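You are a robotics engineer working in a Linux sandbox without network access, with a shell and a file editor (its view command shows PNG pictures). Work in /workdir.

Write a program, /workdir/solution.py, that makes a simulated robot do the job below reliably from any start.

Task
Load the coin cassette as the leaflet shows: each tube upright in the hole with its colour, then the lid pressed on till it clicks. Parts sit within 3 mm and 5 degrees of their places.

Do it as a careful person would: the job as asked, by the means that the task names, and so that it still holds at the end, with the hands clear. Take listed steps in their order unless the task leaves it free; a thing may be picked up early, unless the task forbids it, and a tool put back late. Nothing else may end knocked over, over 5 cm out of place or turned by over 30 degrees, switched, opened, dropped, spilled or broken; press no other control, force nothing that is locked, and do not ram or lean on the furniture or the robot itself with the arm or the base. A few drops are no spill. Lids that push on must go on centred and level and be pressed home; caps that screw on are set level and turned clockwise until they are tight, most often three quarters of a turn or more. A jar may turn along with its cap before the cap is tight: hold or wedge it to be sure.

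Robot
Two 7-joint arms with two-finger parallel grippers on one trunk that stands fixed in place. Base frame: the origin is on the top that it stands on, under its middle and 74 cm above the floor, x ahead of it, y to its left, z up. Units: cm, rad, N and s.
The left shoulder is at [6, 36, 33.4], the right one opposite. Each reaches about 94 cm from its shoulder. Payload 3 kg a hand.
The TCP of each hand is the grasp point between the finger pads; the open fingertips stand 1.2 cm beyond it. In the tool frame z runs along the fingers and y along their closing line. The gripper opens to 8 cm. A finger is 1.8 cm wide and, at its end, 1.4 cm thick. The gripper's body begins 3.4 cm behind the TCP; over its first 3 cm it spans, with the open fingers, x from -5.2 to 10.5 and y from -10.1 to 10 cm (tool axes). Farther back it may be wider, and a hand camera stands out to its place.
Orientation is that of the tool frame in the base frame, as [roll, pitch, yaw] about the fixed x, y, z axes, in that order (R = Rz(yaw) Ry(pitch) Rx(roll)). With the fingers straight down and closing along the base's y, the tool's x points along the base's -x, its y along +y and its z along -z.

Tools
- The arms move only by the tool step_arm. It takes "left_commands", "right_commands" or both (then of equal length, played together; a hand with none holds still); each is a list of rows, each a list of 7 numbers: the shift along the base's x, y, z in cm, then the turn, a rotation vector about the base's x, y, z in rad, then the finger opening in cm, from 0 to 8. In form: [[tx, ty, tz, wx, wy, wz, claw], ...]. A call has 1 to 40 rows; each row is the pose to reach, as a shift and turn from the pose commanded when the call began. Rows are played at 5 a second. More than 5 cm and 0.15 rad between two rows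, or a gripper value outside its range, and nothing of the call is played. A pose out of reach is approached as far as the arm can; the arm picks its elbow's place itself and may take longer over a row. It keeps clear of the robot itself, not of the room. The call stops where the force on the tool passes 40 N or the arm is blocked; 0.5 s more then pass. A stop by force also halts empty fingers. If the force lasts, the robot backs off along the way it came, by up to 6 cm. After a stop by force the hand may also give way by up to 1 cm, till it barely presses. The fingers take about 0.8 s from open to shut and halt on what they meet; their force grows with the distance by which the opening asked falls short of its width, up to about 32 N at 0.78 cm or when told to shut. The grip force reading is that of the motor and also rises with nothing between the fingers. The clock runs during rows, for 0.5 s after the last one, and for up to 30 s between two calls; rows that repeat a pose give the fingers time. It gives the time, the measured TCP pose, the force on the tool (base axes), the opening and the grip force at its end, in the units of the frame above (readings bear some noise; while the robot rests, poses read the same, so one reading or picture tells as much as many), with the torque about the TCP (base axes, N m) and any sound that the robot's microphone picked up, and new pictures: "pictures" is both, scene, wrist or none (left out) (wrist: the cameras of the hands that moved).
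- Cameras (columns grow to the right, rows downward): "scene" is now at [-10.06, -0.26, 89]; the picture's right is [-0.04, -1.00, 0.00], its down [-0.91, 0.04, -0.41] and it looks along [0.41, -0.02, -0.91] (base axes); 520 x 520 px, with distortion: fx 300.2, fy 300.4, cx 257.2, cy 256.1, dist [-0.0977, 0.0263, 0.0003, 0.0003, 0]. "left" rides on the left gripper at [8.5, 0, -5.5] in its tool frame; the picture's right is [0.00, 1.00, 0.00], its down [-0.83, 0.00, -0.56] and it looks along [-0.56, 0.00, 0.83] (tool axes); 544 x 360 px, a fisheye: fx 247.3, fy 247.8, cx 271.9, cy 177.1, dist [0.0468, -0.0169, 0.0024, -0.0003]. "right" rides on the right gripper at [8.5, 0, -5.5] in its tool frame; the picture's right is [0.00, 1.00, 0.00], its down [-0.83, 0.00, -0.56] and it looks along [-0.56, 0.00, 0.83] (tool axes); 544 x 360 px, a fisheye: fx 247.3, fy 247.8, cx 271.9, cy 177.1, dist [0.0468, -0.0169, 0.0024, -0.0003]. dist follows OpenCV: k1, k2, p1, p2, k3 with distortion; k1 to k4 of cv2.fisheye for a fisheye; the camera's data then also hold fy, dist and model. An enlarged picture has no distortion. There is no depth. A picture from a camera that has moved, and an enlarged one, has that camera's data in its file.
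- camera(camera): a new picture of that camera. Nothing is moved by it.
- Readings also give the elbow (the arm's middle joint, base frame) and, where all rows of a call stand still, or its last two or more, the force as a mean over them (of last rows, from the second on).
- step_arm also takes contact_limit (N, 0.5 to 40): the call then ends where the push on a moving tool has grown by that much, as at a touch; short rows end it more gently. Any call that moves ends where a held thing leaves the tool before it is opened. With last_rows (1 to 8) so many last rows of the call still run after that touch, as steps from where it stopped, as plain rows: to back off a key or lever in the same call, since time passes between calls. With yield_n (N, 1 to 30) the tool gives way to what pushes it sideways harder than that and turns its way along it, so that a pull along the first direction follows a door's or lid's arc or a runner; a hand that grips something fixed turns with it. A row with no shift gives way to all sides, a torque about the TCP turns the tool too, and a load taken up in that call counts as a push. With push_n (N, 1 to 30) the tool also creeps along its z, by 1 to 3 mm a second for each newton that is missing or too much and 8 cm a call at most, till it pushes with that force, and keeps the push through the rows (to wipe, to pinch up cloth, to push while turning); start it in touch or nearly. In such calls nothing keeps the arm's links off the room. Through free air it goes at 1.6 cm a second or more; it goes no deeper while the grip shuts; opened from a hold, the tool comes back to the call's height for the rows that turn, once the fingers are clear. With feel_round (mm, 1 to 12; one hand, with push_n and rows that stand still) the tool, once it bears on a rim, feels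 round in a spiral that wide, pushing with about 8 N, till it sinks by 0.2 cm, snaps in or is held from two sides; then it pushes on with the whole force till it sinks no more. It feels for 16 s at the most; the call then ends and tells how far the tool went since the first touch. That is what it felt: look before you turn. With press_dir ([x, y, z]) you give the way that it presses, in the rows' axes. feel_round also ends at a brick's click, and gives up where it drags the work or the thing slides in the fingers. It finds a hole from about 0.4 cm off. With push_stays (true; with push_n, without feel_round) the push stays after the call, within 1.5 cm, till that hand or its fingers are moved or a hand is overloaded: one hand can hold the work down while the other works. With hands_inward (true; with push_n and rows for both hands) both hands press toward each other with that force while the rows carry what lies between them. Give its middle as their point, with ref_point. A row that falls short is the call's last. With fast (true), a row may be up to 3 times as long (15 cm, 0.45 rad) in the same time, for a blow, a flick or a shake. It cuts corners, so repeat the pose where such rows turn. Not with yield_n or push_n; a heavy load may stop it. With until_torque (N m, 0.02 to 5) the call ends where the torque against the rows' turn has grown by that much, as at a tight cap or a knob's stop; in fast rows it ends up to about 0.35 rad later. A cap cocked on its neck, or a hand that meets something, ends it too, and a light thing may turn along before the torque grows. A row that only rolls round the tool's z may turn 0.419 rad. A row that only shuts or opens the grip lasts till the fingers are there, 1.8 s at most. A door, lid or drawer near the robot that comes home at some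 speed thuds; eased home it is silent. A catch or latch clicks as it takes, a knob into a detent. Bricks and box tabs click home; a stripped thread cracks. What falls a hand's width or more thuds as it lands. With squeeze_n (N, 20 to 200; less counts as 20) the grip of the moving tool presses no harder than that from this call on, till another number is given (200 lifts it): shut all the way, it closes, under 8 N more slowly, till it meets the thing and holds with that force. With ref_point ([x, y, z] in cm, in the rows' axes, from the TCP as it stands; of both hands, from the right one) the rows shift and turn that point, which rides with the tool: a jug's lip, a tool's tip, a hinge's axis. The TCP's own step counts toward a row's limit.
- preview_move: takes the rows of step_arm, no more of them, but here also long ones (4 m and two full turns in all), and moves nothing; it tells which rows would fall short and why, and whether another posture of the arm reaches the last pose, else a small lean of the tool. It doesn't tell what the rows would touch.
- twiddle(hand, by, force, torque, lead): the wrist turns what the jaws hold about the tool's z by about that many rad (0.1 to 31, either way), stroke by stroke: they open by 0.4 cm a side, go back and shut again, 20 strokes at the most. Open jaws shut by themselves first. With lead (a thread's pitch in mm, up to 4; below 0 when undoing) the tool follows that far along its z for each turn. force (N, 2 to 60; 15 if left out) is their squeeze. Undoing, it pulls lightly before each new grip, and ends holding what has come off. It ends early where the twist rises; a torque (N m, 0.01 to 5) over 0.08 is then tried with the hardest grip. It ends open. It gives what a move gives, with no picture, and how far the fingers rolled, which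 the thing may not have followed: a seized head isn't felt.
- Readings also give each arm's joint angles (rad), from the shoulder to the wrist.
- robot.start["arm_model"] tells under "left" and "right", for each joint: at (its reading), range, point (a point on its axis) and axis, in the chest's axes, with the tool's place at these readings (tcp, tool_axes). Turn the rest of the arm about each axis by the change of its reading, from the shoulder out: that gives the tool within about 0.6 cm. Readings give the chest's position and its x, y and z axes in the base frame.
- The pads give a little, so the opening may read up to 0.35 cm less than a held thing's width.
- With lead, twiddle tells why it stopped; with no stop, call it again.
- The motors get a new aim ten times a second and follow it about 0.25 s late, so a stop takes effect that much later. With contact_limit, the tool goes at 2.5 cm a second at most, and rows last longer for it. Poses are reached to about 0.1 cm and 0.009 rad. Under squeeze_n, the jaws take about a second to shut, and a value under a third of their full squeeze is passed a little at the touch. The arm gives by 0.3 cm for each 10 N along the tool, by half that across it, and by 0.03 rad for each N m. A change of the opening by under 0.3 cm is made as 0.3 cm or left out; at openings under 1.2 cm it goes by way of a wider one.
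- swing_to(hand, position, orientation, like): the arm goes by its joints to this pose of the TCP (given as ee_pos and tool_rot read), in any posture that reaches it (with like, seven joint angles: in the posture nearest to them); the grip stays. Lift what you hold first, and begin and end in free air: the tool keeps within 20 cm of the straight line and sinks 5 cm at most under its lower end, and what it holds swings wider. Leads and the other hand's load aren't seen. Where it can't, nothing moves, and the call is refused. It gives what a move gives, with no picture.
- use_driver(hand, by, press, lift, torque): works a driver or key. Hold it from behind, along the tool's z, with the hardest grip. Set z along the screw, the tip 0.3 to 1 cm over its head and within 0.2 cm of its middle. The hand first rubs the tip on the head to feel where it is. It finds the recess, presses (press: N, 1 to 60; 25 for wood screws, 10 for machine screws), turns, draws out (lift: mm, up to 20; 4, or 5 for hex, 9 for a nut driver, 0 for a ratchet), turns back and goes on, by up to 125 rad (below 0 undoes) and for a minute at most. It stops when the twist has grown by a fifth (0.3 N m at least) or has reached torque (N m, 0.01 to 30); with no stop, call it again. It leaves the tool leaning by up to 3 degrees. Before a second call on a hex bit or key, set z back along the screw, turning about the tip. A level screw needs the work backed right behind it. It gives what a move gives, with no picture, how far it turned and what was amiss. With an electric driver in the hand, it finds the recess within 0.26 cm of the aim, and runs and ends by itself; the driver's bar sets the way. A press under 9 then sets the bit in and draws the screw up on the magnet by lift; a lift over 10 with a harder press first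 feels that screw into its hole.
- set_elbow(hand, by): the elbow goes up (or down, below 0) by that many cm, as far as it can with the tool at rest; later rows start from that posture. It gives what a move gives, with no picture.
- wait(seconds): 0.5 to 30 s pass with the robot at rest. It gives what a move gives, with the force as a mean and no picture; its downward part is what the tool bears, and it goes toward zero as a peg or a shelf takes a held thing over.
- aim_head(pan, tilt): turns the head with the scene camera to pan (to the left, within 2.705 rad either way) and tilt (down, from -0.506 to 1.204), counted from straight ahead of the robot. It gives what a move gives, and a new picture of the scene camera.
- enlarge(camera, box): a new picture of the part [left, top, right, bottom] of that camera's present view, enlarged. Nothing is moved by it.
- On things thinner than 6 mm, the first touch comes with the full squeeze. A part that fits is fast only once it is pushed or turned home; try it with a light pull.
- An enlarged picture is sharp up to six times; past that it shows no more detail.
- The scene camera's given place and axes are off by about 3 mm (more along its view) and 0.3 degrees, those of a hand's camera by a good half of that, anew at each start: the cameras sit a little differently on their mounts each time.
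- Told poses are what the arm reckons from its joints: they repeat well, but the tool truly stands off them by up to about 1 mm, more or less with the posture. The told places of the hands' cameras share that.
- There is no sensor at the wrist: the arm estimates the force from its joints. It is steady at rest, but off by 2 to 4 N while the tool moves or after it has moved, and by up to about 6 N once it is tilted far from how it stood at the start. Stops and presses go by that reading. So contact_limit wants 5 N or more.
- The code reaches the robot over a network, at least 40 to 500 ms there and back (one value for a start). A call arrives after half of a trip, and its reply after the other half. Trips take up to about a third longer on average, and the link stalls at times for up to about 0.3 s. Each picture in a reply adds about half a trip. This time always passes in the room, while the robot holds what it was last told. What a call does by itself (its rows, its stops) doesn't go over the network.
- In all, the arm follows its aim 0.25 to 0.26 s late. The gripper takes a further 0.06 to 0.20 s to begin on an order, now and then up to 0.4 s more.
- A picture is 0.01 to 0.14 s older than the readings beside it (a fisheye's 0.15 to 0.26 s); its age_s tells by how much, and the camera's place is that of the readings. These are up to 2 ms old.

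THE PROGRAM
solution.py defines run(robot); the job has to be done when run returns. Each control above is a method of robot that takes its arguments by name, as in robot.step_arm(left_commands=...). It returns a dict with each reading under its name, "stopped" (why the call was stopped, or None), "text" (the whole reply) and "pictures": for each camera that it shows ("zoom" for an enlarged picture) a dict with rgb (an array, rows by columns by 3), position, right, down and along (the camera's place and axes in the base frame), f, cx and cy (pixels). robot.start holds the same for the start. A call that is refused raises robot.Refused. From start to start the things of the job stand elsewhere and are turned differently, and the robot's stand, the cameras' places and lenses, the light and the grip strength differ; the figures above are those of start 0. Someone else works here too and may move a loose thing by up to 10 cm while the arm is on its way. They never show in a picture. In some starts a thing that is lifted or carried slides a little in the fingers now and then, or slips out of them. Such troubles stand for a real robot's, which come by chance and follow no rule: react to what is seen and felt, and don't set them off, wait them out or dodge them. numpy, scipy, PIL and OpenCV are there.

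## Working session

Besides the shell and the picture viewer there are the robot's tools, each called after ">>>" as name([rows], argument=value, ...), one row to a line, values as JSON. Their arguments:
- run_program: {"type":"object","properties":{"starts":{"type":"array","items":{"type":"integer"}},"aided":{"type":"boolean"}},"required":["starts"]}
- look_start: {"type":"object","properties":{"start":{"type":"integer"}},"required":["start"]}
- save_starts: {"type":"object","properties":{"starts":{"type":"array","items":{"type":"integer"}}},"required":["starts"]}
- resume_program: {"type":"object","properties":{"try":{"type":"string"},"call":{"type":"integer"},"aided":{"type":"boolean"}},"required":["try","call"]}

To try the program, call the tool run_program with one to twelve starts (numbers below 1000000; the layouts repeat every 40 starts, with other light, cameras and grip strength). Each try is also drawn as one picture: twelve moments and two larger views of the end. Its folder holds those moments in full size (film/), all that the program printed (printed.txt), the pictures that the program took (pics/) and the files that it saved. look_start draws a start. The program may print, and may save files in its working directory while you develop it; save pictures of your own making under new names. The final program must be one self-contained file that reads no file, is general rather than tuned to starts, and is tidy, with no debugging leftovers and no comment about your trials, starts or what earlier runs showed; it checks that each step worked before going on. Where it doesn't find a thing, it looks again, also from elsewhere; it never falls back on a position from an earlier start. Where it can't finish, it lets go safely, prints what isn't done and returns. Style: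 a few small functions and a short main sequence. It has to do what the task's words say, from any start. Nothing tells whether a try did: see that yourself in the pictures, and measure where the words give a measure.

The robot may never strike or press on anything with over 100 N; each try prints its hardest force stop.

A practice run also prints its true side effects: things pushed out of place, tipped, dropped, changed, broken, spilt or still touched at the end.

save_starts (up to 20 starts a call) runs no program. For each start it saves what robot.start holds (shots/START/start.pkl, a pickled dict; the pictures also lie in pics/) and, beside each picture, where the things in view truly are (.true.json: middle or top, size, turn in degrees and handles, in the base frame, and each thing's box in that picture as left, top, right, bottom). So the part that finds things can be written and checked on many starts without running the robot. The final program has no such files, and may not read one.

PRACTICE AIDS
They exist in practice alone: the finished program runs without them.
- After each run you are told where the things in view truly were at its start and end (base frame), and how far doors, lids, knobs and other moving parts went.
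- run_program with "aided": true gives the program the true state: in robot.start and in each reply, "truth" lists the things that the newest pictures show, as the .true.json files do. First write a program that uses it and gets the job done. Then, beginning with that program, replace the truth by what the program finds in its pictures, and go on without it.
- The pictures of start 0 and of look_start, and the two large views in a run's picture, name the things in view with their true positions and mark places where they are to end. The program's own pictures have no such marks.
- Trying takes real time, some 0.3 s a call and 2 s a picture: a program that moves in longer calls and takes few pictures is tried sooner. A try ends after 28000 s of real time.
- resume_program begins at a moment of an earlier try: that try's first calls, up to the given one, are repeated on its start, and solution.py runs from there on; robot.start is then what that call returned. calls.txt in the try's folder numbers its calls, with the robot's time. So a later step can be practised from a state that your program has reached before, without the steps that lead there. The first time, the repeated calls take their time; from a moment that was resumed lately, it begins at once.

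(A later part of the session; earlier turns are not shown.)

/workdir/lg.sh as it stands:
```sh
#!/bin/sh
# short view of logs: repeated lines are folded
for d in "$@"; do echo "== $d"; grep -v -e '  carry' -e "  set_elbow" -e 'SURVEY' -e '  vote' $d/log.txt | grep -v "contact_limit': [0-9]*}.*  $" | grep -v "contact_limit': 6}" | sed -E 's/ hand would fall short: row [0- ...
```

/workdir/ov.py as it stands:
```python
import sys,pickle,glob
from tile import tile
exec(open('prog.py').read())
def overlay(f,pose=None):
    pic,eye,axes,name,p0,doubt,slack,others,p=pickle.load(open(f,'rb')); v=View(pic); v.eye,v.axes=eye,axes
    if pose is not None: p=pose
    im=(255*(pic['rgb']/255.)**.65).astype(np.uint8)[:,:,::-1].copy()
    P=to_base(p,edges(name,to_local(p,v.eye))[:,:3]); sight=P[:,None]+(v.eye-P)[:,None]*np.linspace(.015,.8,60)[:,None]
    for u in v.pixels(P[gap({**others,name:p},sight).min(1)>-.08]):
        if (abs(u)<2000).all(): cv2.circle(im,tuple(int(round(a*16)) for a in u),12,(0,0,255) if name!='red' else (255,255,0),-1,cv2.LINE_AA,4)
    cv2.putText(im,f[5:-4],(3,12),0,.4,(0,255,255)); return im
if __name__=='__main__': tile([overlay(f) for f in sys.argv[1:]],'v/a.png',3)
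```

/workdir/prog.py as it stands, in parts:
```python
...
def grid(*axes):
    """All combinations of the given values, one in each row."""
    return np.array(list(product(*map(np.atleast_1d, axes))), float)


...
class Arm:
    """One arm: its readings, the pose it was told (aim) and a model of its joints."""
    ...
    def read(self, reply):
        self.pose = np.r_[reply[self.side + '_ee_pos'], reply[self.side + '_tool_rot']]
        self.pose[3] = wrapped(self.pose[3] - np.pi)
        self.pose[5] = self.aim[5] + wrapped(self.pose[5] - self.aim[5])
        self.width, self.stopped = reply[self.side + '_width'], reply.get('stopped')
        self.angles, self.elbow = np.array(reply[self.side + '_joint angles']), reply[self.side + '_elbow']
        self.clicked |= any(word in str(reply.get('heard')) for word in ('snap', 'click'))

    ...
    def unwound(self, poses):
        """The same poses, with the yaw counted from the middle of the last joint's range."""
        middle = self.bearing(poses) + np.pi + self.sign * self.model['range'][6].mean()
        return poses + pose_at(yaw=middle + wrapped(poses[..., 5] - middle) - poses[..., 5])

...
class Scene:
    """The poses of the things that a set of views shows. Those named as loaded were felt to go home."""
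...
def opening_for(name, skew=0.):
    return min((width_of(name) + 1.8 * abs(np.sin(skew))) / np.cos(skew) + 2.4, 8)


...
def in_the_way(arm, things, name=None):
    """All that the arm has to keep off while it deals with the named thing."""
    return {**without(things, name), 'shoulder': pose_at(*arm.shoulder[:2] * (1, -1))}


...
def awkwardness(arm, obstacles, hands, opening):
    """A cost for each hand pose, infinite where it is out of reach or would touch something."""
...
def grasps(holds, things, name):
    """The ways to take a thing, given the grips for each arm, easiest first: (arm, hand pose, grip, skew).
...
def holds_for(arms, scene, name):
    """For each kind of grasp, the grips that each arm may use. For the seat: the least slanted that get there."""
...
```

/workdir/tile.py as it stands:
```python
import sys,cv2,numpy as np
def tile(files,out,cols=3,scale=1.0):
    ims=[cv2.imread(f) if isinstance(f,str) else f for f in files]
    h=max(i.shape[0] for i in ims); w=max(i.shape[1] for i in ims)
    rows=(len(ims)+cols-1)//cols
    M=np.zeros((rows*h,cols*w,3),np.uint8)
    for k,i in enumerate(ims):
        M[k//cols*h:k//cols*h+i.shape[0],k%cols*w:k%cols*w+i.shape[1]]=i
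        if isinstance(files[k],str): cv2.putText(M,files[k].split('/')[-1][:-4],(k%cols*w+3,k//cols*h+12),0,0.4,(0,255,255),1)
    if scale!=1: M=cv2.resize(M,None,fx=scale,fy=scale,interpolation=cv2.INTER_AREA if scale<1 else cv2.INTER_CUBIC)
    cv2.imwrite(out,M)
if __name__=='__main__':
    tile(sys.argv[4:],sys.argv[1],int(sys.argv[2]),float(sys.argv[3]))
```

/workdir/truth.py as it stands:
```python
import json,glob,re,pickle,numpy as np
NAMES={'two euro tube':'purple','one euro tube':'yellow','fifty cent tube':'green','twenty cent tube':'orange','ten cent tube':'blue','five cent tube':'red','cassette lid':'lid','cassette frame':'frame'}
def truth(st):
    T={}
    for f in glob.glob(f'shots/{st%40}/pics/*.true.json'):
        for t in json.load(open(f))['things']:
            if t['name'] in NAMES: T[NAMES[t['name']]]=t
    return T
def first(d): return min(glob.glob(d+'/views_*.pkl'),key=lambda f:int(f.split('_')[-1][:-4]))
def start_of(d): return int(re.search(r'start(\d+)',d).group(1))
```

```bash
cd /workdir && W=200 ./lg.sh runs/028_start59 | head -40; W=200 ./lg.sh runs/028_start60 | grep -v -e swing_to | tail -22; cat t_why2.py top.py t_plan.py
```

```text
== runs/028_start59
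[24] PLAN purple left grip [ 0. 0. -3.05 0. 0. 0. ] top 15 SEAT 
[50] swing_to left 0 [1.3, 30.82, 65.3] [-0.9, -0.5, -0.0, 2.3, 0.1, 1.4, -2.5] 
[65] PLAN yellow right grip [ 0. 0. -3.05 0. 0. 0. ] top 15 SEAT 
[92] swing_to right 0 [1.2, -30.69, 65.29] [-0.9, -0.5, -0.0, 2.3, 0.1, 1.4, -2.5] 
[99] preview left would meet the robot's body; short by 0.6 cm and 0.0 rad
[106] PLAN green left grip [ 2.04 0. -1.84 0. -0.84 0. ] top 23 STAND [39. 39. 1.05]
[112] preview left would meet the other arm; short by 1.1 cm and 0.0 rad
   +7 more
[132] RETRY green: no way to reach it
[149] preview left would meet the other arm; short by 0.7 cm and 0.0 rad
[153] preview left hand would fall short: row 8, 9, 10 (row 8: joint 6 at its end (1 is at the shoulder); short by 7.2 cm and 0.262 rad
[157] PLAN green left grip [ 2.04 0. -1.84 0. -0.84 0. ] top 23 STAND [42. 39. 1.57]
[163] preview left would meet the other arm; short by 0.5 cm and 0.0 rad
   +7 more
[183] RETRY green: no way to reach it
[206] PLAN green left grip [ 2.04 0. -1.84 0. -0.84 0. ] top 23 STAND [39. 39. 1.05]
[212] preview left would meet the other arm; short by 0.6 cm and 0.0 rad
   +7 more
[226] swing_to left 0 [15.2, 47.4, 62.6] [-1.5, 0.4, 1.5, 2.1, -1.1, 2.1, -2.3] stopped (left hand): the arm was blocked (hand on something outside)
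[230] RETRY green: no way to reach it
[233] swing_to left 0 [1.2, 30.69, 65.29] [-0.9, -0.5, -0.0, 2.3, 0.1, 1.4, -2.5] 
[256] PLAN green left grip [ 2.04 0. -1.84 0. -0.84 0. ] top 23 STAND [39. 39. 1.57]
[262] preview left would meet the other arm; short by 0.5 cm and 0.0 rad
   +7 more
[282] RETRY green: no way to reach it
[305] PLAN green left grip [ 2.04 0. -1.84 0. -0.84 0. ] top 23 STAND [39. 39. 1.05]
[311] preview left would meet the other arm; short by 6.0 cm and 0.0 rad
   +7 more
[331] RETRY green: no way to reach it
[354] PLAN green left grip [ 2.04 0. -1.84 0. -0.84 0. ] top 23 STAND [42. 39. 1.05]
[360] preview left would meet the other arm; short by 0.3 cm and 0.0 rad
   +7 more
[374] swing_to left 0 [1.19, 30.79, 65.3] [-0.9, -0.5, -0.1, 2.3, 0.1, 1.4, -2.5] 
[382] RETRY green: no way to reach it
[405] preview left hand would fall short: row 8, 9, 10 (row 8: joint 5, 6 at its end (1 is at the shoulder); short by 5.7 cm and 0.227 rad
[406] preview left would meet the other arm; short by 1.8 cm and 0.087 rad
[407] PLAN green left grip [ 2.04 0. -1.84 0. -0.84 0. ] top 23 STAND [39. 39. 1.05]
[413] preview left would meet the other arm; short by 6.0 cm and 0.0 rad
   +7 more
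== runs/028_start60
[36] PLAN purple right grip [-1.37 -0. -2.38 0. 0.52 0. ] top 15 STAND [ 51. -45. 3.14]
[40] fit purple [26.378, -33.991, 5.25, 0.0, 0.0, 3.142] -> [26.235, -34.092, 5.521, 0.0, 0.0, 3.142] q [0.33, 0.74] col 0.09
[71] PLAN purple right grip [ 0. 0. -3.05 0. 0. 0. ] top 18 SEAT 
[110] PLAN yellow right grip [ 0. 0. -3.05 0. 0. 0. ] top 15 SEAT 
[151] PLAN green right grip [ 0. 0. -3.05 0. 0. 0. ] top 23 SEAT 
[189] PLAN orange left grip [ 0. 0. -3.05 0. 0. 0. ] top 15 SEAT 
[229] PLAN blue left grip [ 0. 0. -3.05 0. 0. 0. ] top 15 SEAT 
[270] PLAN red left grip [ 0. 0. -3.05 0. 0. 0. ] top 15 SEAT 
[309] PLAN lid left grip [ 0. 0. -0.7 0. 0. 0. ] top 19 SEAT 
[317] RETRY lid: something is in the way of the fingers
[357] preview left would meet the other arm; short by 20.0 cm and 0.0 rad
   +3 more
[369] PLAN lid left grip [-4. -0. -0.7 0. 0. 0. ] top 8 STAND [18. -6. -1.57]
[405] PLAN lid left grip [ 0. 0. -0.7 0. 0. 0. ] top 19 SEAT 
[420] fit lid [0.0, 0.0, -0.7, 0.0, 0.0, 0.0] -> [-0.112, -0.045, -0.721, 0.0, -0.009, 0.001] q [0.66, 0.66, 0.41] col 0.32
[425] step left {'contact_limit': 22} [38.78, -6.84, 13.34] F [-1.2, -0.3, 2.0] w 4.16 the force on the tool changed by as much as was asked; the snap
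[434] END
from t_mc import *
def why(arms,scene,name):
    holds=holds_for(arms,scene,name); s=f'{name} seat {[a.side[0] for a in holds[0]]} {[len(grasps(holds[k],scene.things,name)) for k in range(3)]}'
    pose, others = scene.things[name], without(scene.things, name, 'table')
    outline = to_base(pose, hull(name))
    stances = off_the_table(grid(0, 0, (0, 2.3), 0, np.arange(-1.05, .8, .35), np.arange(12) * np.pi / 6))
    for heading in pose[5] + np.arange(4) * np.pi / 2:
        way = pose_at(np.cos(heading), np.sin(heading)); reach = (outline - pose[:3]) @ way[:3]
        st=np.arange(0,22,3); g=np.array([gap(others, outline + d*way[:3]).min() for d in st]); free=st[np.minimum.accumulate(g)>-.8].max(); s+=f' | {way[:2]} free {free} hand'
        for arm in arms:
            hands = arm.unwound(stances + pose * (1, 1, 0, 0, 0, 0) + (reach.min() - 2.7) * way)
            c=np.cumsum([awkwardness(arm, in_the_way(arm, scene.things, name), hands + d*way, 0) for d in st],0); s+=f' {int(3*np.isfinite(c).any(1).sum()-3)}'
    print(s,flush=True)
for seed in map(int,sys.argv[1:]):
    st,arms,sc,n=sample(seed); print(seed,end=' '); why(arms,sc,n)
import sys,pickle
from tile import tile
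exec(open('prog.py').read())
COL=dict(purple=(200,0,150),yellow=(0,220,220),green=(0,160,0),orange=(0,130,255),blue=(255,80,0),red=(0,0,255))
def top(things,bare=None,title='',extra=()):
    S=4; im=np.full((90*S,140*S,3),255,np.uint8)
    if bare is not None: im[cv2.resize(np.uint8(bare[::-1,::-1]),(140*S,90*S),interpolation=0)>0]=(215,240,215)
    def px(p): return np.int32(np.c_[(70-p[:,1])*S,(80-p[:,0])*S])
    for n,p in things.items():
        k=n.split()[0]
        if k in('table',): continue
        for lo,hi in SOLIDS[k]:
            pts=np.vstack([circle(0,0,z,hi[0])[:,:3] for z in(lo[2],hi[2])]) if k in ROUND else grid(*zip(lo,hi))
            cv2.polylines(im,[cv2.convexHull(px(to_base(p,pts)))],True,COL.get(n,(60,60,60)),1)
        if k in TUBES: cv2.circle(im,tuple(map(int,px(to_base(p,np.array([[0,0,HALF]])))[0])),4,COL[n],-1)
        if k=='frame': cv2.circle(im,tuple(map(int,px(seat_of('purple',p)[None])[0])),3,COL['purple'],1)
    for e in extra:
        for u in px(e): cv2.circle(im,tuple(map(int,u)),1,(0,0,0),-1)
    cv2.putText(im,title,(4,16),0,.6,(0,0,0)); cv2.rectangle(im,(0,0),(140*S-1,90*S-1),0); return im
if __name__=='__main__':
    C=pickle.load(open('scenes.pkl','rb'))
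    tile([top(*C[int(s)],s) for s in sys.argv[1:]],'v/a.png',3)
import time,sys,pickle
exec(open('prog.py').read())
np.set_printoptions(precision=1,suppress=True,linewidth=200)
class R:
    Refused=KeyError
    def preview_move(s,**k): assert len(list(k.values())[0])<=40; return dict(text='every row is in reach')
C=pickle.load(open('scenes.pkl','rb'))
def setup(st,flip=False):
    r=R(); r.start=pickle.load(open(f'shots/{st}/start.pkl','rb')); arms=[Arm(r,s) for s in('left','right')]
    for a in arms: a.aim=a.rest
    sc=Scene.__new__(Scene); sc.things={k:v.copy() for k,v in C[st][0].items()}; sc.seated=[]
    sc.bare=lambda p: C[st][1][(p[...,0]+10).round().astype(int).clip(0,90),(p[...,1]+70).round().astype(int).clip(0,140)] | (gap({k:v for k,v in C[st][0].items() if k in SEATS},p*(1,1,0)+(0,0,.5))<2)
    if flip:
        for n in TUBES:
            if abs(sc.things[n][4])>.1: sc.things[n]=sc.things[n]-pose_at(pitch=np.pi)
    return arms,sc
def solve_one(arms,sc,n):
    s=''
    for it in range(6):
        try: m=plan(arms,sc,n)
        except Retry as e: return s+f'**{n} FAIL {sc.things[n][[0,1,5]]} '
        s+=f"{m.name[0]}{m.arm.side[0].upper()}"+(f"DRAG({sc.things[m.name][:2].round().astype(int)}>{m.end[:2].astype(int)})" if m.kind==DRAG else f"z{max(p[2] for p in m.onward):.0f}"+('t'*int(abs(m.grip[4])>.1) if m.kind==SEAT else f"(g{np.degrees(m.grip[4]):.0f} {sc.things[m.name][:2].round().astype(int)})"))+' '
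        sc.things[m.name]=m.end
        if m.kind==SEAT: return s
    return s+'**LOOP '
def simulate(st,flip=False):
    arms,sc=setup(st,flip); s=f'{st}{"f"*flip}: '; T=time.time()
    for n in SEATS:
        s+=solve_one(arms,sc,n); sc.things[n]=seat_of(n,sc.things['frame']); sc.seated.append(n)
    print(s,f'{time.time()-T:.0f}s',flush=True)
if __name__=='__main__':
    for st in map(int,sys.argv[1:]) if sys.argv[1:] else sorted(C): simulate(st)
```

View /workdir/runs/028_start59/film.png

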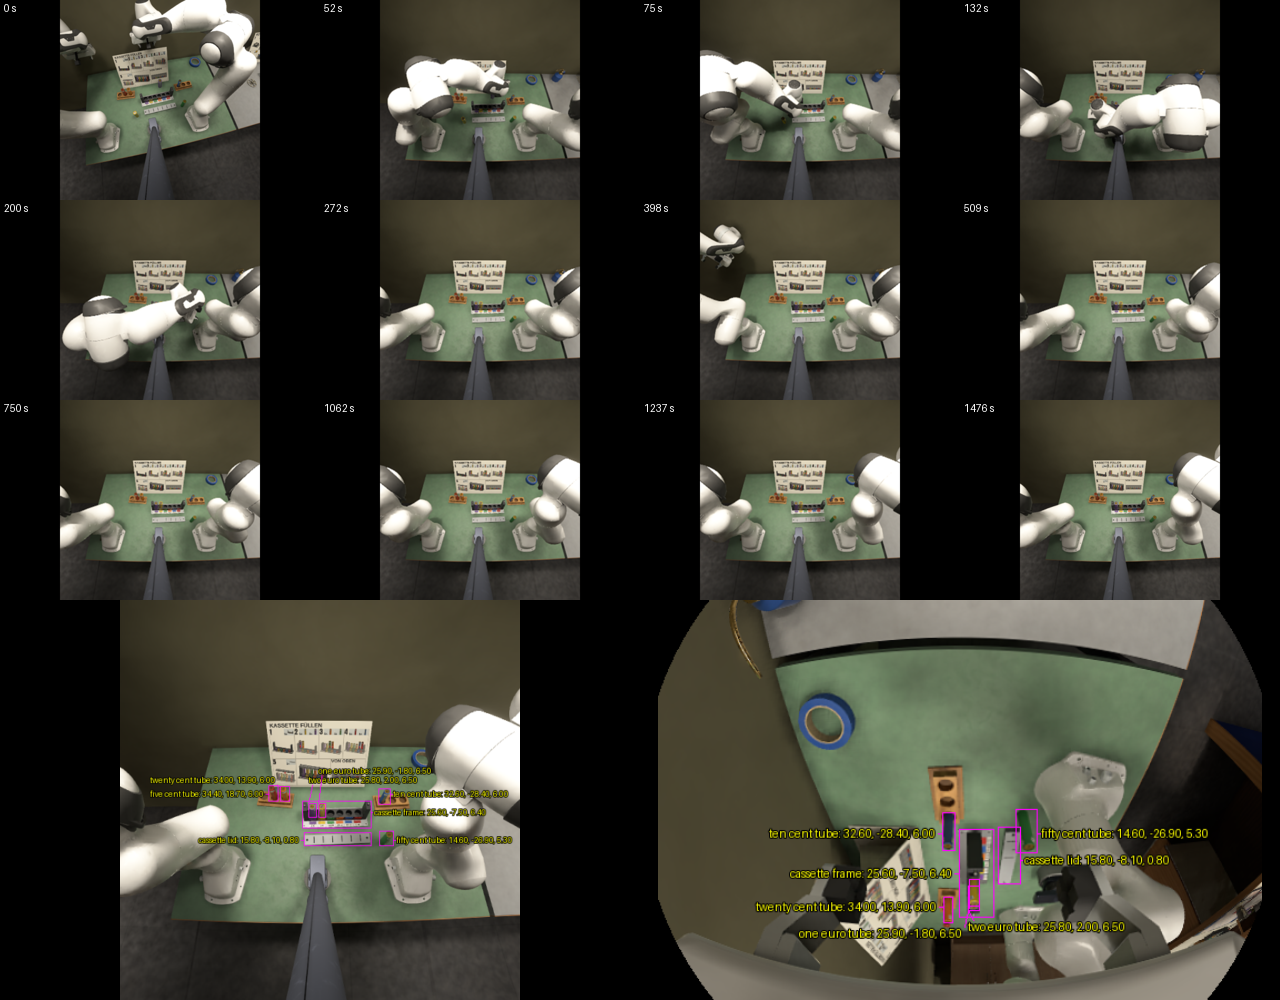

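```bash
cd /workdir && awk -F'[][ ]' '$2>=92 && $2<=235' runs/028_start59/log.txt | sed -E 's/ +/ /g' | cut -c1-420
```

```text
[92 218s] swing_to right 0 [1.2, -30.69, 65.29] [-0.9, -0.5, -0.0, 2.3, 0.1, 1.4, -2.5] 
[96 242s] SURVEY 4 leaflet 4.57 (41.1,-0.6,0.0 p0 y0); frame 4.07 (25.7,-7.3,0.0 p0 y272); tape 1.87 (55.9,-52.7,0.0 p0 y0); stand 1 2.75 (34.2,18.5,0.0 p0 y265); stand 2 2.57 (32.7,-32.7,0.0 p0 y272); red 1.26 (34.2,18.4,6.0 p0 y0); blue 2.11 (32.5,-28.0,6.0 p0 y0); orange 2.39 (34.0,14.4,6.0 p0 y0); green 2.27 (14.7,-26.8,5.2 p0 y0); yellow inf (25.9,-1.6,6.5 p0 y272); purple inf (25.8,2.2,6.5 p0 y272); lid 3.43 (1
[99 254s] preview left hand would fall short: row 4 (row 4: the arm would meet the robot's body; short by 0.6 cm and 0.0 rad; another posture of the arm reaches the last pose)
[106 260s] PLAN green left there [30. 66. 42. 0. 0.15 1.57] [44. 24. 42. 0. 0.49 1.31] [ 14.67 -26.83 18. 0. 0.84 1.05] [ 14.67 -26.83 14. 0. 0.84 1.05] grip [ 2.04 0. -1.84 0. -0.84 0. ] top 23 STAND [39. 39. 1.05]
[106 260s] carry [ 14.67 -26.83 12. 0. 0.84 1.05] [22. -8. 23. 0. 0.84 1.05] [39. 39. 23. 0. 0.84 1.05] [39. 39. 14. 0. 0.84 1.05]
[110 267s] set_elbow left 4.1 [-4.7, 13.7, 54.71] [-0.8, -0.7, 2.1, 2.1, 2.0, 0.9, -2.1] 
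[111 268s] fit green [14.672, -26.834, 5.25, -0.002, -0.002, 1.051] -> [14.419, -27.409, 5.322, -0.002, -0.002, 1.051] q [0.68, 0.68] col 0.71
[112 270s] preview left hand would fall short: row 1, 2, 3 (row 1: the arm would meet the other arm; short by 1.1 cm and 0.0 rad; another posture of the arm reaches the last pose)
[113 271s] preview left hand would fall short: row 1, 2, 3 (row 1: the arm would meet the other arm; short by 1.1 cm and 0.0 rad; another posture of the arm reaches the last pose)
[114 272s] preview left hand would fall short: row 1, 2, 3 (row 1: the arm would meet the other arm; short by 1.1 cm and 0.0 rad; another posture of the arm reaches the last pose)
[115 274s] preview left hand would fall short: row 1, 2, 3 (row 1: the arm would meet the other arm; short by 1.1 cm and 0.0 rad; another posture of the arm reaches the last pose)
[116 274s] preview left hand would fall short: row 1, 2 (row 1: the arm would meet the other arm; short by 1.1 cm and 0.0 rad; another posture of the arm reaches the last pose)
[117 275s] preview left hand would fall short: row 1, 2 (row 1: the arm would meet the other arm; short by 1.1 cm and 0.0 rad; another posture of the arm reaches the last pose)
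[118 275s] preview left hand would fall short: row 1, 2 (row 1: the arm would meet the other arm; short by 1.1 cm and 0.0 rad; another posture of the arm reaches the last pose)
[119 276s] preview left hand would fall short: row 1, 2, 4 (row 1: the arm would meet the other arm; short by 1.1 cm and 0.0 rad; another posture of the arm reaches the last pose)
[132 297s] RETRY green: no way to reach it
[146 348s] vote red 0.47
[146 348s] vote red 0.0
[146 348s] vote red 0.22
[146 348s] vote red 0.01
[146 348s] vote red -0.17
[146 348s] vote red 0.18
[146 348s] vote red -0.03
[146 348s] vote red -0.19
[146 399s] SURVEY 8 leaflet 9.06 (41.0,-0.7,0.0 p0 y-0); frame 7.28 (25.7,-7.4,0.0 p0 y271); tape 2.20 (55.8,-52.7,0.0 p0 y0); stand 1 5.82 (34.5,18.5,0.0 p0 y85); stand 2 4.24 (32.7,-33.0,0.0 p0 y91); red 2.49 (34.0,19.6,8.4 p69 y268); blue 4.07 (32.5,-28.1,6.0 p0 y0); orange 4.24 (34.0,13.9,6.0 p0 y0); green 4.83 (14.7,-26.9,5.2 p0 y0); yellow inf (26.0,-1.7,6.5 p0 y271); purple inf (25.9,2.1,6.5 p0 y271); lid 6.61
[149 417s] preview left hand would fall short: row 4, 5 (row 4: the arm would meet the other arm; short by 0.7 cm and 0.0 rad; another posture of the arm reaches the last pose)
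[153 421s] preview left hand would fall short: row 8, 9, 10 (row 8: joint 6 at its end (1 is at the shoulder); short by 7.2 cm and 0.262 rad; another posture of the arm reaches th
[157 426s] PLAN green left there [30. 66. 42. 0. 0.15 1.57] [44. 24. 42. 0. 0.49 1.31] [ 14.68 -26.93 18. 0. 0.84 1.05] [ 14.68 -26.93 14. 0. 0.84 1.05] grip [ 2.04 0. -1.84 0. -0.84 0. ] top 23 STAND [42. 39. 1.57]
[157 426s] carry [ 14.68 -26.93 18. 0. 0.84 1.05] [22. -8. 23. 0. 0.84 1.31] [42. 39. 23. 0. 0.84 1.57] [42. 39. 14. 0. 0.84 1.57]
[161 432s] set_elbow left 5.2 [24.87, 18.3, 53.2] [0.5, 0.8, 1.0, 2.1, 1.2, -0.0, -2.1] 
[162 433s] fit green [14.684, -26.933, 5.25, 0.0, 0.0, 1.047] -> [14.42, -27.307, 5.337, 0.0, 0.0, 1.047] q [0.67, 0.67] col 0.83
[163 435s] preview left hand would fall short: row 1, 2, 3 (row 1: the arm would meet the other arm; short by 0.5 cm and 0.0 rad; another posture of the arm reaches the last pose)
[164 436s] preview left hand would fall short: row 1, 2, 3 (row 1: the arm would meet the other arm; short by 0.5 cm and 0.0 rad; another posture of the arm reaches the last pose)
[165 438s] preview left hand would fall short: row 1, 2, 3 (row 1: the arm would meet the other arm; short by 0.5 cm and 0.0 rad; another posture of the arm reaches the last pose)
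[166 439s] preview left hand would fall short: row 1, 2, 3 (row 1: the arm would meet the other arm; short by 0.5 cm and 0.0 rad; another posture of the arm reaches the last pose)
[167 440s] preview left hand would fall short: row 1, 2 (row 1: the arm would meet the other arm; short by 0.5 cm and 0.0 rad; another posture of the arm reaches the last pose)
[168 440s] preview left hand would fall short: row 1, 2 (row 1: the arm would meet the other arm; short by 0.5 cm and 0.0 rad; another posture of the arm reaches the last pose)
[169 441s] preview left hand would fall short: row 1, 2 (row 1: the arm would meet the other arm; short by 0.5 cm and 0.0 rad; another posture of the arm reaches the last pose)
[170 442s] preview left hand would fall short: row 1, 2 (row 1: the arm would meet the other arm; short by 0.5 cm and 0.0 rad; another posture of the arm reaches the last pose)
[183 459s] RETRY green: no way to reach it
[197 535s] SURVEY 8 leaflet 9.00 (41.1,-0.6,0.0 p0 y-0); frame 7.28 (25.7,-7.3,0.0 p0 y271); tape 2.13 (55.8,-52.7,0.0 p0 y0); stand 1 5.73 (34.4,18.5,0.0 p0 y265); stand 2 4.03 (32.7,-32.8,0.0 p0 y272); red 2.56 (34.2,18.4,6.0 p0 y0); blue 3.85 (32.4,-28.0,6.0 p0 y0); orange 4.24 (34.1,14.0,6.0 p0 y0); green 4.79 (14.7,-26.9,5.2 p0 y0); yellow inf (25.9,-1.6,6.5 p0 y271); purple inf (25.9,2.2,6.5 p0 y271); lid 6.52 
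[206 560s] PLAN green left there [30. 66. 42. 0. 0.15 1.57] [32. 40. 42. 0. 0.49 1.31] [ 14.66 -26.86 18. 0. 0.84 1.05] [ 14.66 -26.86 14. 0. 0.84 1.05] grip [ 2.04 0. -1.84 0. -0.84 0. ] top 23 STAND [39. 39. 1.05]
[206 560s] carry [ 14.66 -26.86 18. 0. 0.84 1.05] [22. 8. 23. 0. 0.84 1.05] [39. 39. 23. 0. 0.84 1.05] [39. 39. 14. 0. 0.84 1.05]
[210 564s] set_elbow left 4.0 [-3.39, 13.31, 54.89] [-0.9, -0.7, 2.2, 2.1, 1.9, 0.9, -2.1] 
[211 565s] fit green [14.657, -26.857, 5.25, 0.0, 0.0, 1.047] -> [14.384, -27.408, 5.398, 0.0, 0.0, 1.047] q [0.66, 0.66] col 0.80
[212 566s] preview left hand would fall short: row 1, 2, 3 (row 1: the arm would meet the other arm; short by 0.6 cm and 0.0 rad; another posture of the arm reaches the last pose)
[213 567s] preview left hand would fall short: row 1, 2, 3 (row 1: the arm would meet the other arm; short by 0.6 cm and 0.0 rad; another posture of the arm reaches the last pose)
[214 568s] preview left hand would fall short: row 1, 2, 3 (row 1: the arm would meet the other arm; short by 0.6 cm and 0.0 rad; another posture of the arm reaches the last pose)
[215 570s] preview left hand would fall short: row 1, 2, 3 (row 1: the arm would meet the other arm; short by 0.6 cm and 0.0 rad; another posture of the arm reaches the last pose)
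[216 571s] preview left hand would fall short: row 1, 2 (row 1: the arm would meet the other arm; short by 0.6 cm and 0.0 rad; another posture of the arm reaches the last pose)
[217 571s] preview left hand would fall short: row 1, 2 (row 1: the arm would meet the other arm; short by 0.6 cm and 0.0 rad; another posture of the arm reaches the last pose)
[218 572s] preview left hand would fall short: row 1, 2 (row 1: the arm would meet the other arm; short by 0.6 cm and 0.0 rad; another posture of the arm reaches the last pose)
[219 572s] preview left hand would fall short: row 1, 2 (row 1: the arm would meet the other arm; short by 0.6 cm and 0.0 rad; another posture of the arm reaches the last pose)
[225 578s] set_elbow left 15.6 [-12.69, 48.4, 57.2] [-2.8, 0.9, 2.2, 2.3, -0.5, 1.6, -1.9] 
[226 580s] swing_to left 0 [15.2, 47.4, 62.6] [-1.5, 0.4, 1.5, 2.1, -1.1, 2.1, -2.3] stopped (left hand): the arm was blocked (hand on something outside); the commanded pose i
[230 597s] RETRY green: no way to reach it
[231 598s] step left {'contact_limit': 15} [43.94, 59.97, 41.96] F [0.6, -1.6, -2.0] w 7.98 
[232 598s] set_elbow left 1.2 [14.13, 42.41, 64.37] [-1.6, 0.2, 1.5, 2.0, -1.0, 2.1, -2.4] 
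[233 600s] swing_to left 0 [1.2, 30.69, 65.29] [-0.9, -0.5, -0.0, 2.3, 0.1, 1.4, -2.5] 
```

```bash
cd /workdir && export OMP_NUM_THREADS=1; python ov.py runs/028_start59/fit_111_green.pkl runs/028_start59/fit_162_green.pkl runs/028_start60/fit_040_purple.pkl $(ls runs/028_start60/fit_31*_lid.pkl); cat > t_sc.py <<'E'
# planner on a saved scene
import time,sys,pickle,re
exec(open('prog.py').read())
np.set_printoptions(precision=2,suppress=True,linewidth=200)
class R:
    Refused=KeyError
    def preview_move(s,**k): return dict(text='every row is in reach')
def load(f):
    T,bare,seated=pickle.load(open(f,'rb'))
    r=R(); r.start=pickle.load(open('shots/0/start.pkl','rb')); arms=[Arm(r,s) for s in('left','right')]
    for a in arms: a.aim=a.rest
    sc=Scene.__new__(Scene); sc.things=T; sc.seated=seated
    sc.bare=lambda p: bare[(p[...,0]+10).round().astype(int).clip(0,90),(p[...,1]+70).round().astype(int).clip(0,140)]
    return arms,sc
if __name__=='__main__':
    arms,sc=load(sys.argv[1]); name=sys.argv[2]; H=holds_for(arms,sc,name)
    for k in range(3):
        for arm,hand,grip,skew in grasps(H[k],sc.things,name)[:20]: print(k,arm.side,hand[:3],np.degrees(hand[4:]).round(),skew)
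E
python t_sc.py runs/028_start59/scene_096.pkl green; awk -F'[][ ]' '$2>=305 && $2<=375' runs/028_start60/log.txt | sed -E 's/ +/ /g' | cut -c1-330 | grep -v vote
```

```text
1 left [ 14.67 -26.83   8.  ] [40. 60.] 0
1 left [ 14.67 -26.83   8.  ] [48. 60.] 0
[309 644s] PLAN lid left there [30. 66. 42. 0. 0.15 1.57] [32. 40. 42. 0. 0.07 1.66] [16.59 -3.67 18. 0. 0. 1.76] [16.59 -3.67 14. 0. 0. 1.76] grip [ 0. 0. -0.7 0. 0. 0. ] top 19 SEAT 
[309 644s] carry [16.59 -3.67 12. 0. 0. 1.76] [ 25.79 -10.2 18.9 0. 0. 1.84] [ 25.79 -10.2 18.9 0. 0. 1.84]
[313 649s] set_elbow left 4.2 [1.7, 27.19, 64.6] [-0.1, -0.2, 1.5, 2.7, 0.4, 0.5, -0.3] 
[314 652s] fit lid [16.593, -3.674, 0.8, 0.0, 0.0, 1.757] -> [16.634, -3.975, 0.753, 0.0, 0.0, 1.756] q [0.88, 0.88] col 0.84
[317 657s] step left {'contact_limit': 8} [16.63, -3.99, 2.8] F [-0.9, 1.0, 1.6] w 6.59 stopped in row 25 (left hand): the force on the tool changed by as much as was asked; the 
[317 657s] RETRY lid: something is in the way of the fingers
[325 667s] set_elbow left 3.4 [-2.29, 33.7, 64.88] [-0.6, -0.5, -0.3, 2.3, -0.0, 1.4, -2.4] 
[340 731s] SURVEY 8 leaflet 8.22 (50.9,-7.7,0.0 p0 y1); frame 6.93 (38.5,-6.8,0.0 p0 y285); tape 1.46 (65.6,-52.6,0.0 p0 y0); stand 1 6.10 (42.5,18.5,0.0 p0 y93); stand 2 4.20 (36.3,-31.9,0.0 p0 y104); red inf (41.3,-15.9,6.5 p0 y285); blue inf (40.3,-12.2,6.5 p0 y285); orange inf (39.3,-8.6,6.5 p0 y285); green inf (38.4,-4.9,6.
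[357 755s] preview left hand would fall short: row 6, 7 (row 6: the arm would meet the other arm; short by 20.0 cm and 0.0 rad; another posture of the arm reaches the last pose)
[358 755s] preview left hand would fall short: row 6, 7 (row 6: the arm would meet the other arm; short by 20.0 cm and 0.0 rad; another posture of the arm reaches the last pose)
[359 756s] preview left hand would fall short: row 6, 7 (row 6: the arm would meet the other arm; short by 20.1 cm and 0.0 rad; another posture of the arm reaches the last pose)
[360 757s] preview left hand would fall short: row 6, 7 (row 6: the arm would meet the other arm; short by 20.0 cm and 0.0 rad; another posture of the arm reaches the last pose)
[369 763s] PLAN lid left there [30. 66. 42. 0. 0.15 1.57] [32. 40. 42. 0. 0.08 0.09] [11.1 -9.41 18. 0. 0. -1.39] [11.1 -9.41 14. 0. 0. -1.39] grip [-4. -0. -0.7 0. 0. 0. ] top 8 STAND [18. -6. -1.57]
[369 763s] carry [11.1 -9.41 8. 0. 0. -1.39] [ 18. -10. 8. 0. 0. -1.57] [ 18. -10. 7.5 0. 0. -1.57]
[373 771s] fit lid [10.392, -5.475, 0.8, 0.0, 0.0, -1.393] -> [10.597, -6.181, 0.776, 0.0, 0.0, -1.391] q [0.84, 0.84] col 0.81
```

View /workdir/v/a.png

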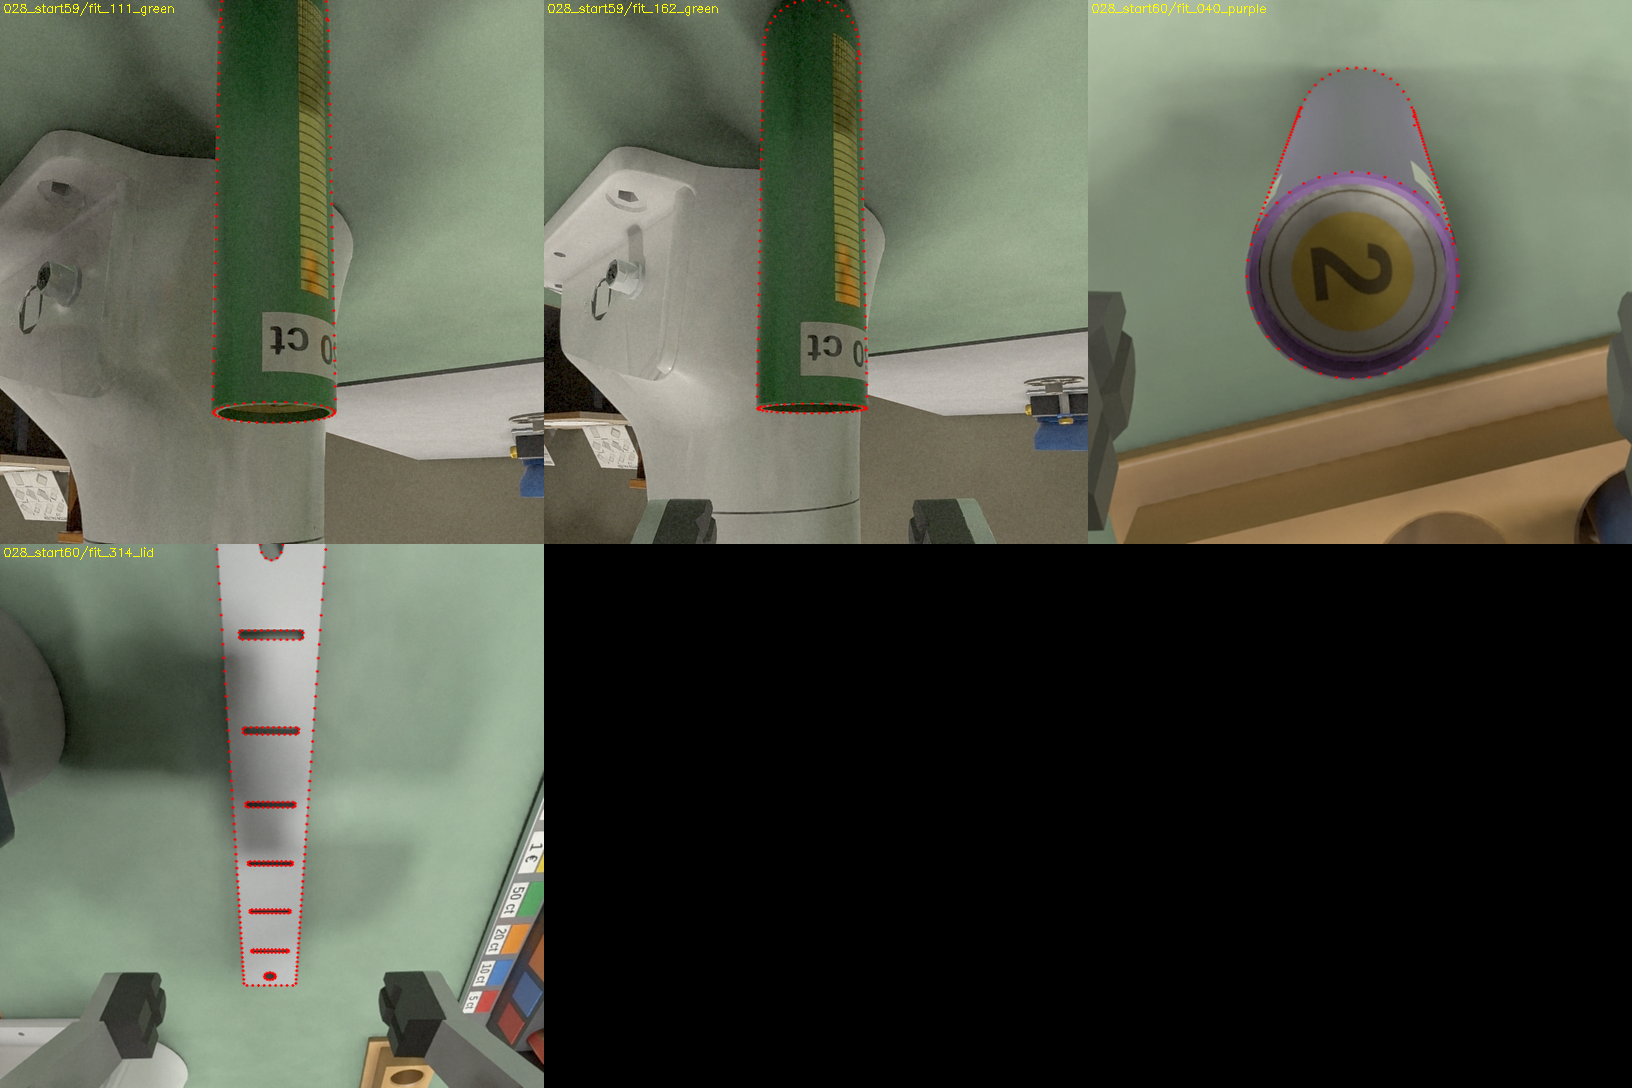

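```bash
cd /workdir && export OMP_NUM_THREADS=1; cat > /tmp/t.py <<'E'
from t_sc import *
arms,sc=load('runs/028_start59/scene_096.pkl'); name='green'
import t_sc
for wr in (6.5,5.2):
  def hp(opening):
    p=hand_points0(opening); m=p[:,2]>10; m&=p[:,2]<15; p[m,:2]*=wr/6.5; return p
  if wr==6.5: hand_points0=hand_points
  t_sc.hand_points=hp
  for z in (2.75,3.75):
    for arm in arms:
        H=arm.unwound(grid(14.6,-26.9,5.25+z,0,np.radians(np.arange(-75,66,5)),np.radians(np.arange(0,360,3))))
        c=awkwardness(arm,in_the_way(arm,sc.things,name),H,opening_for(name)); ok=np.isfinite(c)
        print('wrist',wr,'z',z,arm.side,{int(round(np.degrees(p))):(int(np.degrees(H[ok&(H[:,4]==p),5]).min()),int(np.degrees(H[ok&(H[:,4]==p),5]).max())) for p in np.unique(H[ok,4])})
E
PYTHONPATH=. python /tmp/t.py; python - <<'E'
from truth import *
r=[]
for st in range(30):
    T=truth(st)
    for n,t in T.items():
        if n not in('lid','frame'):
            c=t['centre']; r.append((round(min(np.hypot(c[0]-6,abs(c[1])-36),99),1),st,n,c[:2],round(np.degrees(np.arctan2(36-abs(c[1]),c[0]-6)))))
print(*sorted(r)[:22],sep='\n'); print([ (st,[n for n in NAMES.values() if n not in truth(st)]) for st in range(30) if len(truth(st))<8])
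E
```

```text
(np.float64(12.2), 0, 'green', [12.0, -25.4], 60)
(np.float64(12.4), 29, 'blue', [18.4, -35.6], 2)
(np.float64(12.5), 19, 'green', [14.6, -26.9], 47)
(np.float64(12.7), 13, 'green', [10.2, -24.0], 71)
(np.float64(13.0), 17, 'green', [16.7, -28.7], 34)
(np.float64(13.1), 23, 'green', [18.8, -39.0], -13)
(np.float64(13.8), 7, 'purple', [19.4, -32.9], 13)
(np.float64(14.3), 9, 'purple', [17.8, -27.9], 34)
(np.float64(15.2), 29, 'purple', [12.3, -22.2], 65)
(np.float64(15.3), 15, 'blue', [20.8, -32.0], 15)
(np.float64(15.3), 25, 'yellow', [18.3, 26.9], 36)
(np.float64(15.6), 8, 'purple', [20.7, -30.8], 19)
(np.float64(16.0), 6, 'purple', [22.0, -36.0], 0)
(np.float64(16.3), 16, 'blue', [22.1, -33.4], 9)
(np.float64(16.5), 5, 'blue', [22.4, -34.2], 6)
(np.float64(16.7), 27, 'green', [20.3, -44.7], -31)
(np.float64(17.7), 3, 'purple', [23.6, -37.9], -6)
(np.float64(18.0), 12, 'yellow', [19.3, 23.8], 43)
(np.float64(18.2), 17, 'yellow', [22.7, 28.8], 23)
(np.float64(18.5), 23, 'purple', [24.5, -35.6], 1)
(np.float64(19.4), 9, 'yellow', [24.7, 30.7], 16)
(np.float64(19.5), 13, 'yellow', [19.4, 21.8], 47)
[(6, ['green']), (15, ['green']), (16, ['purple'])]Traceback (most recent call last):
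  File "/tmp/t.py", line 1, in <module>
    from t_sc import *
  File "/workdir/t_sc.py", line 3, in <module>
    exec(open('prog.py').read())
    ~~~~^^^^^^^^^^^^^^^^^^^^^^^^
  File "<string>", line 12, in <module>
ModuleNotFoundError: No module named 'cv2'
```

```bash
cd /workdir && export OMP_NUM_THREADS=1; cp /tmp/t.py tmp.py; python tmp.py
```

```text
wrist 6.5 z 2.75 left {25: (54, 56), 30: (54, 56), 35: (9, 83), 40: (9, 83), 45: (9, 81), 50: (9, 69), 55: (65, 69)}
wrist 6.5 z 2.75 right {50: (417, 429), 55: (426, 429)}
wrist 6.5 z 3.75 left {30: (54, 63), 35: (9, 63), 40: (9, 83), 45: (9, 81), 50: (9, 81), 55: (9, 69)}
wrist 6.5 z 3.75 right {-55: (237, 239), 50: (417, 429), 55: (369, 429)}
wrist 5.2 z 2.75 left {25: (54, 56), 30: (54, 56), 35: (9, 83), 40: (9, 83), 45: (9, 81), 50: (9, 69), 55: (9, 69), 60: (9, 9)}
wrist 5.2 z 2.75 right {-65: (246, 246), -60: (189, 246), -55: (237, 239), 50: (417, 429), 55: (369, 429), 60: (369, 369)}
wrist 5.2 z 3.75 left {25: (54, 56), 30: (54, 63), 35: (9, 63), 40: (9, 83), 45: (9, 81), 50: (9, 81), 55: (9, 69), 60: (9, 65)}
wrist 5.2 z 3.75 right {-70: (246, 246), -65: (239, 246), -60: (189, 246), -55: (219, 239), 50: (417, 429), 55: (369, 429), 60: (369, 426)}
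```

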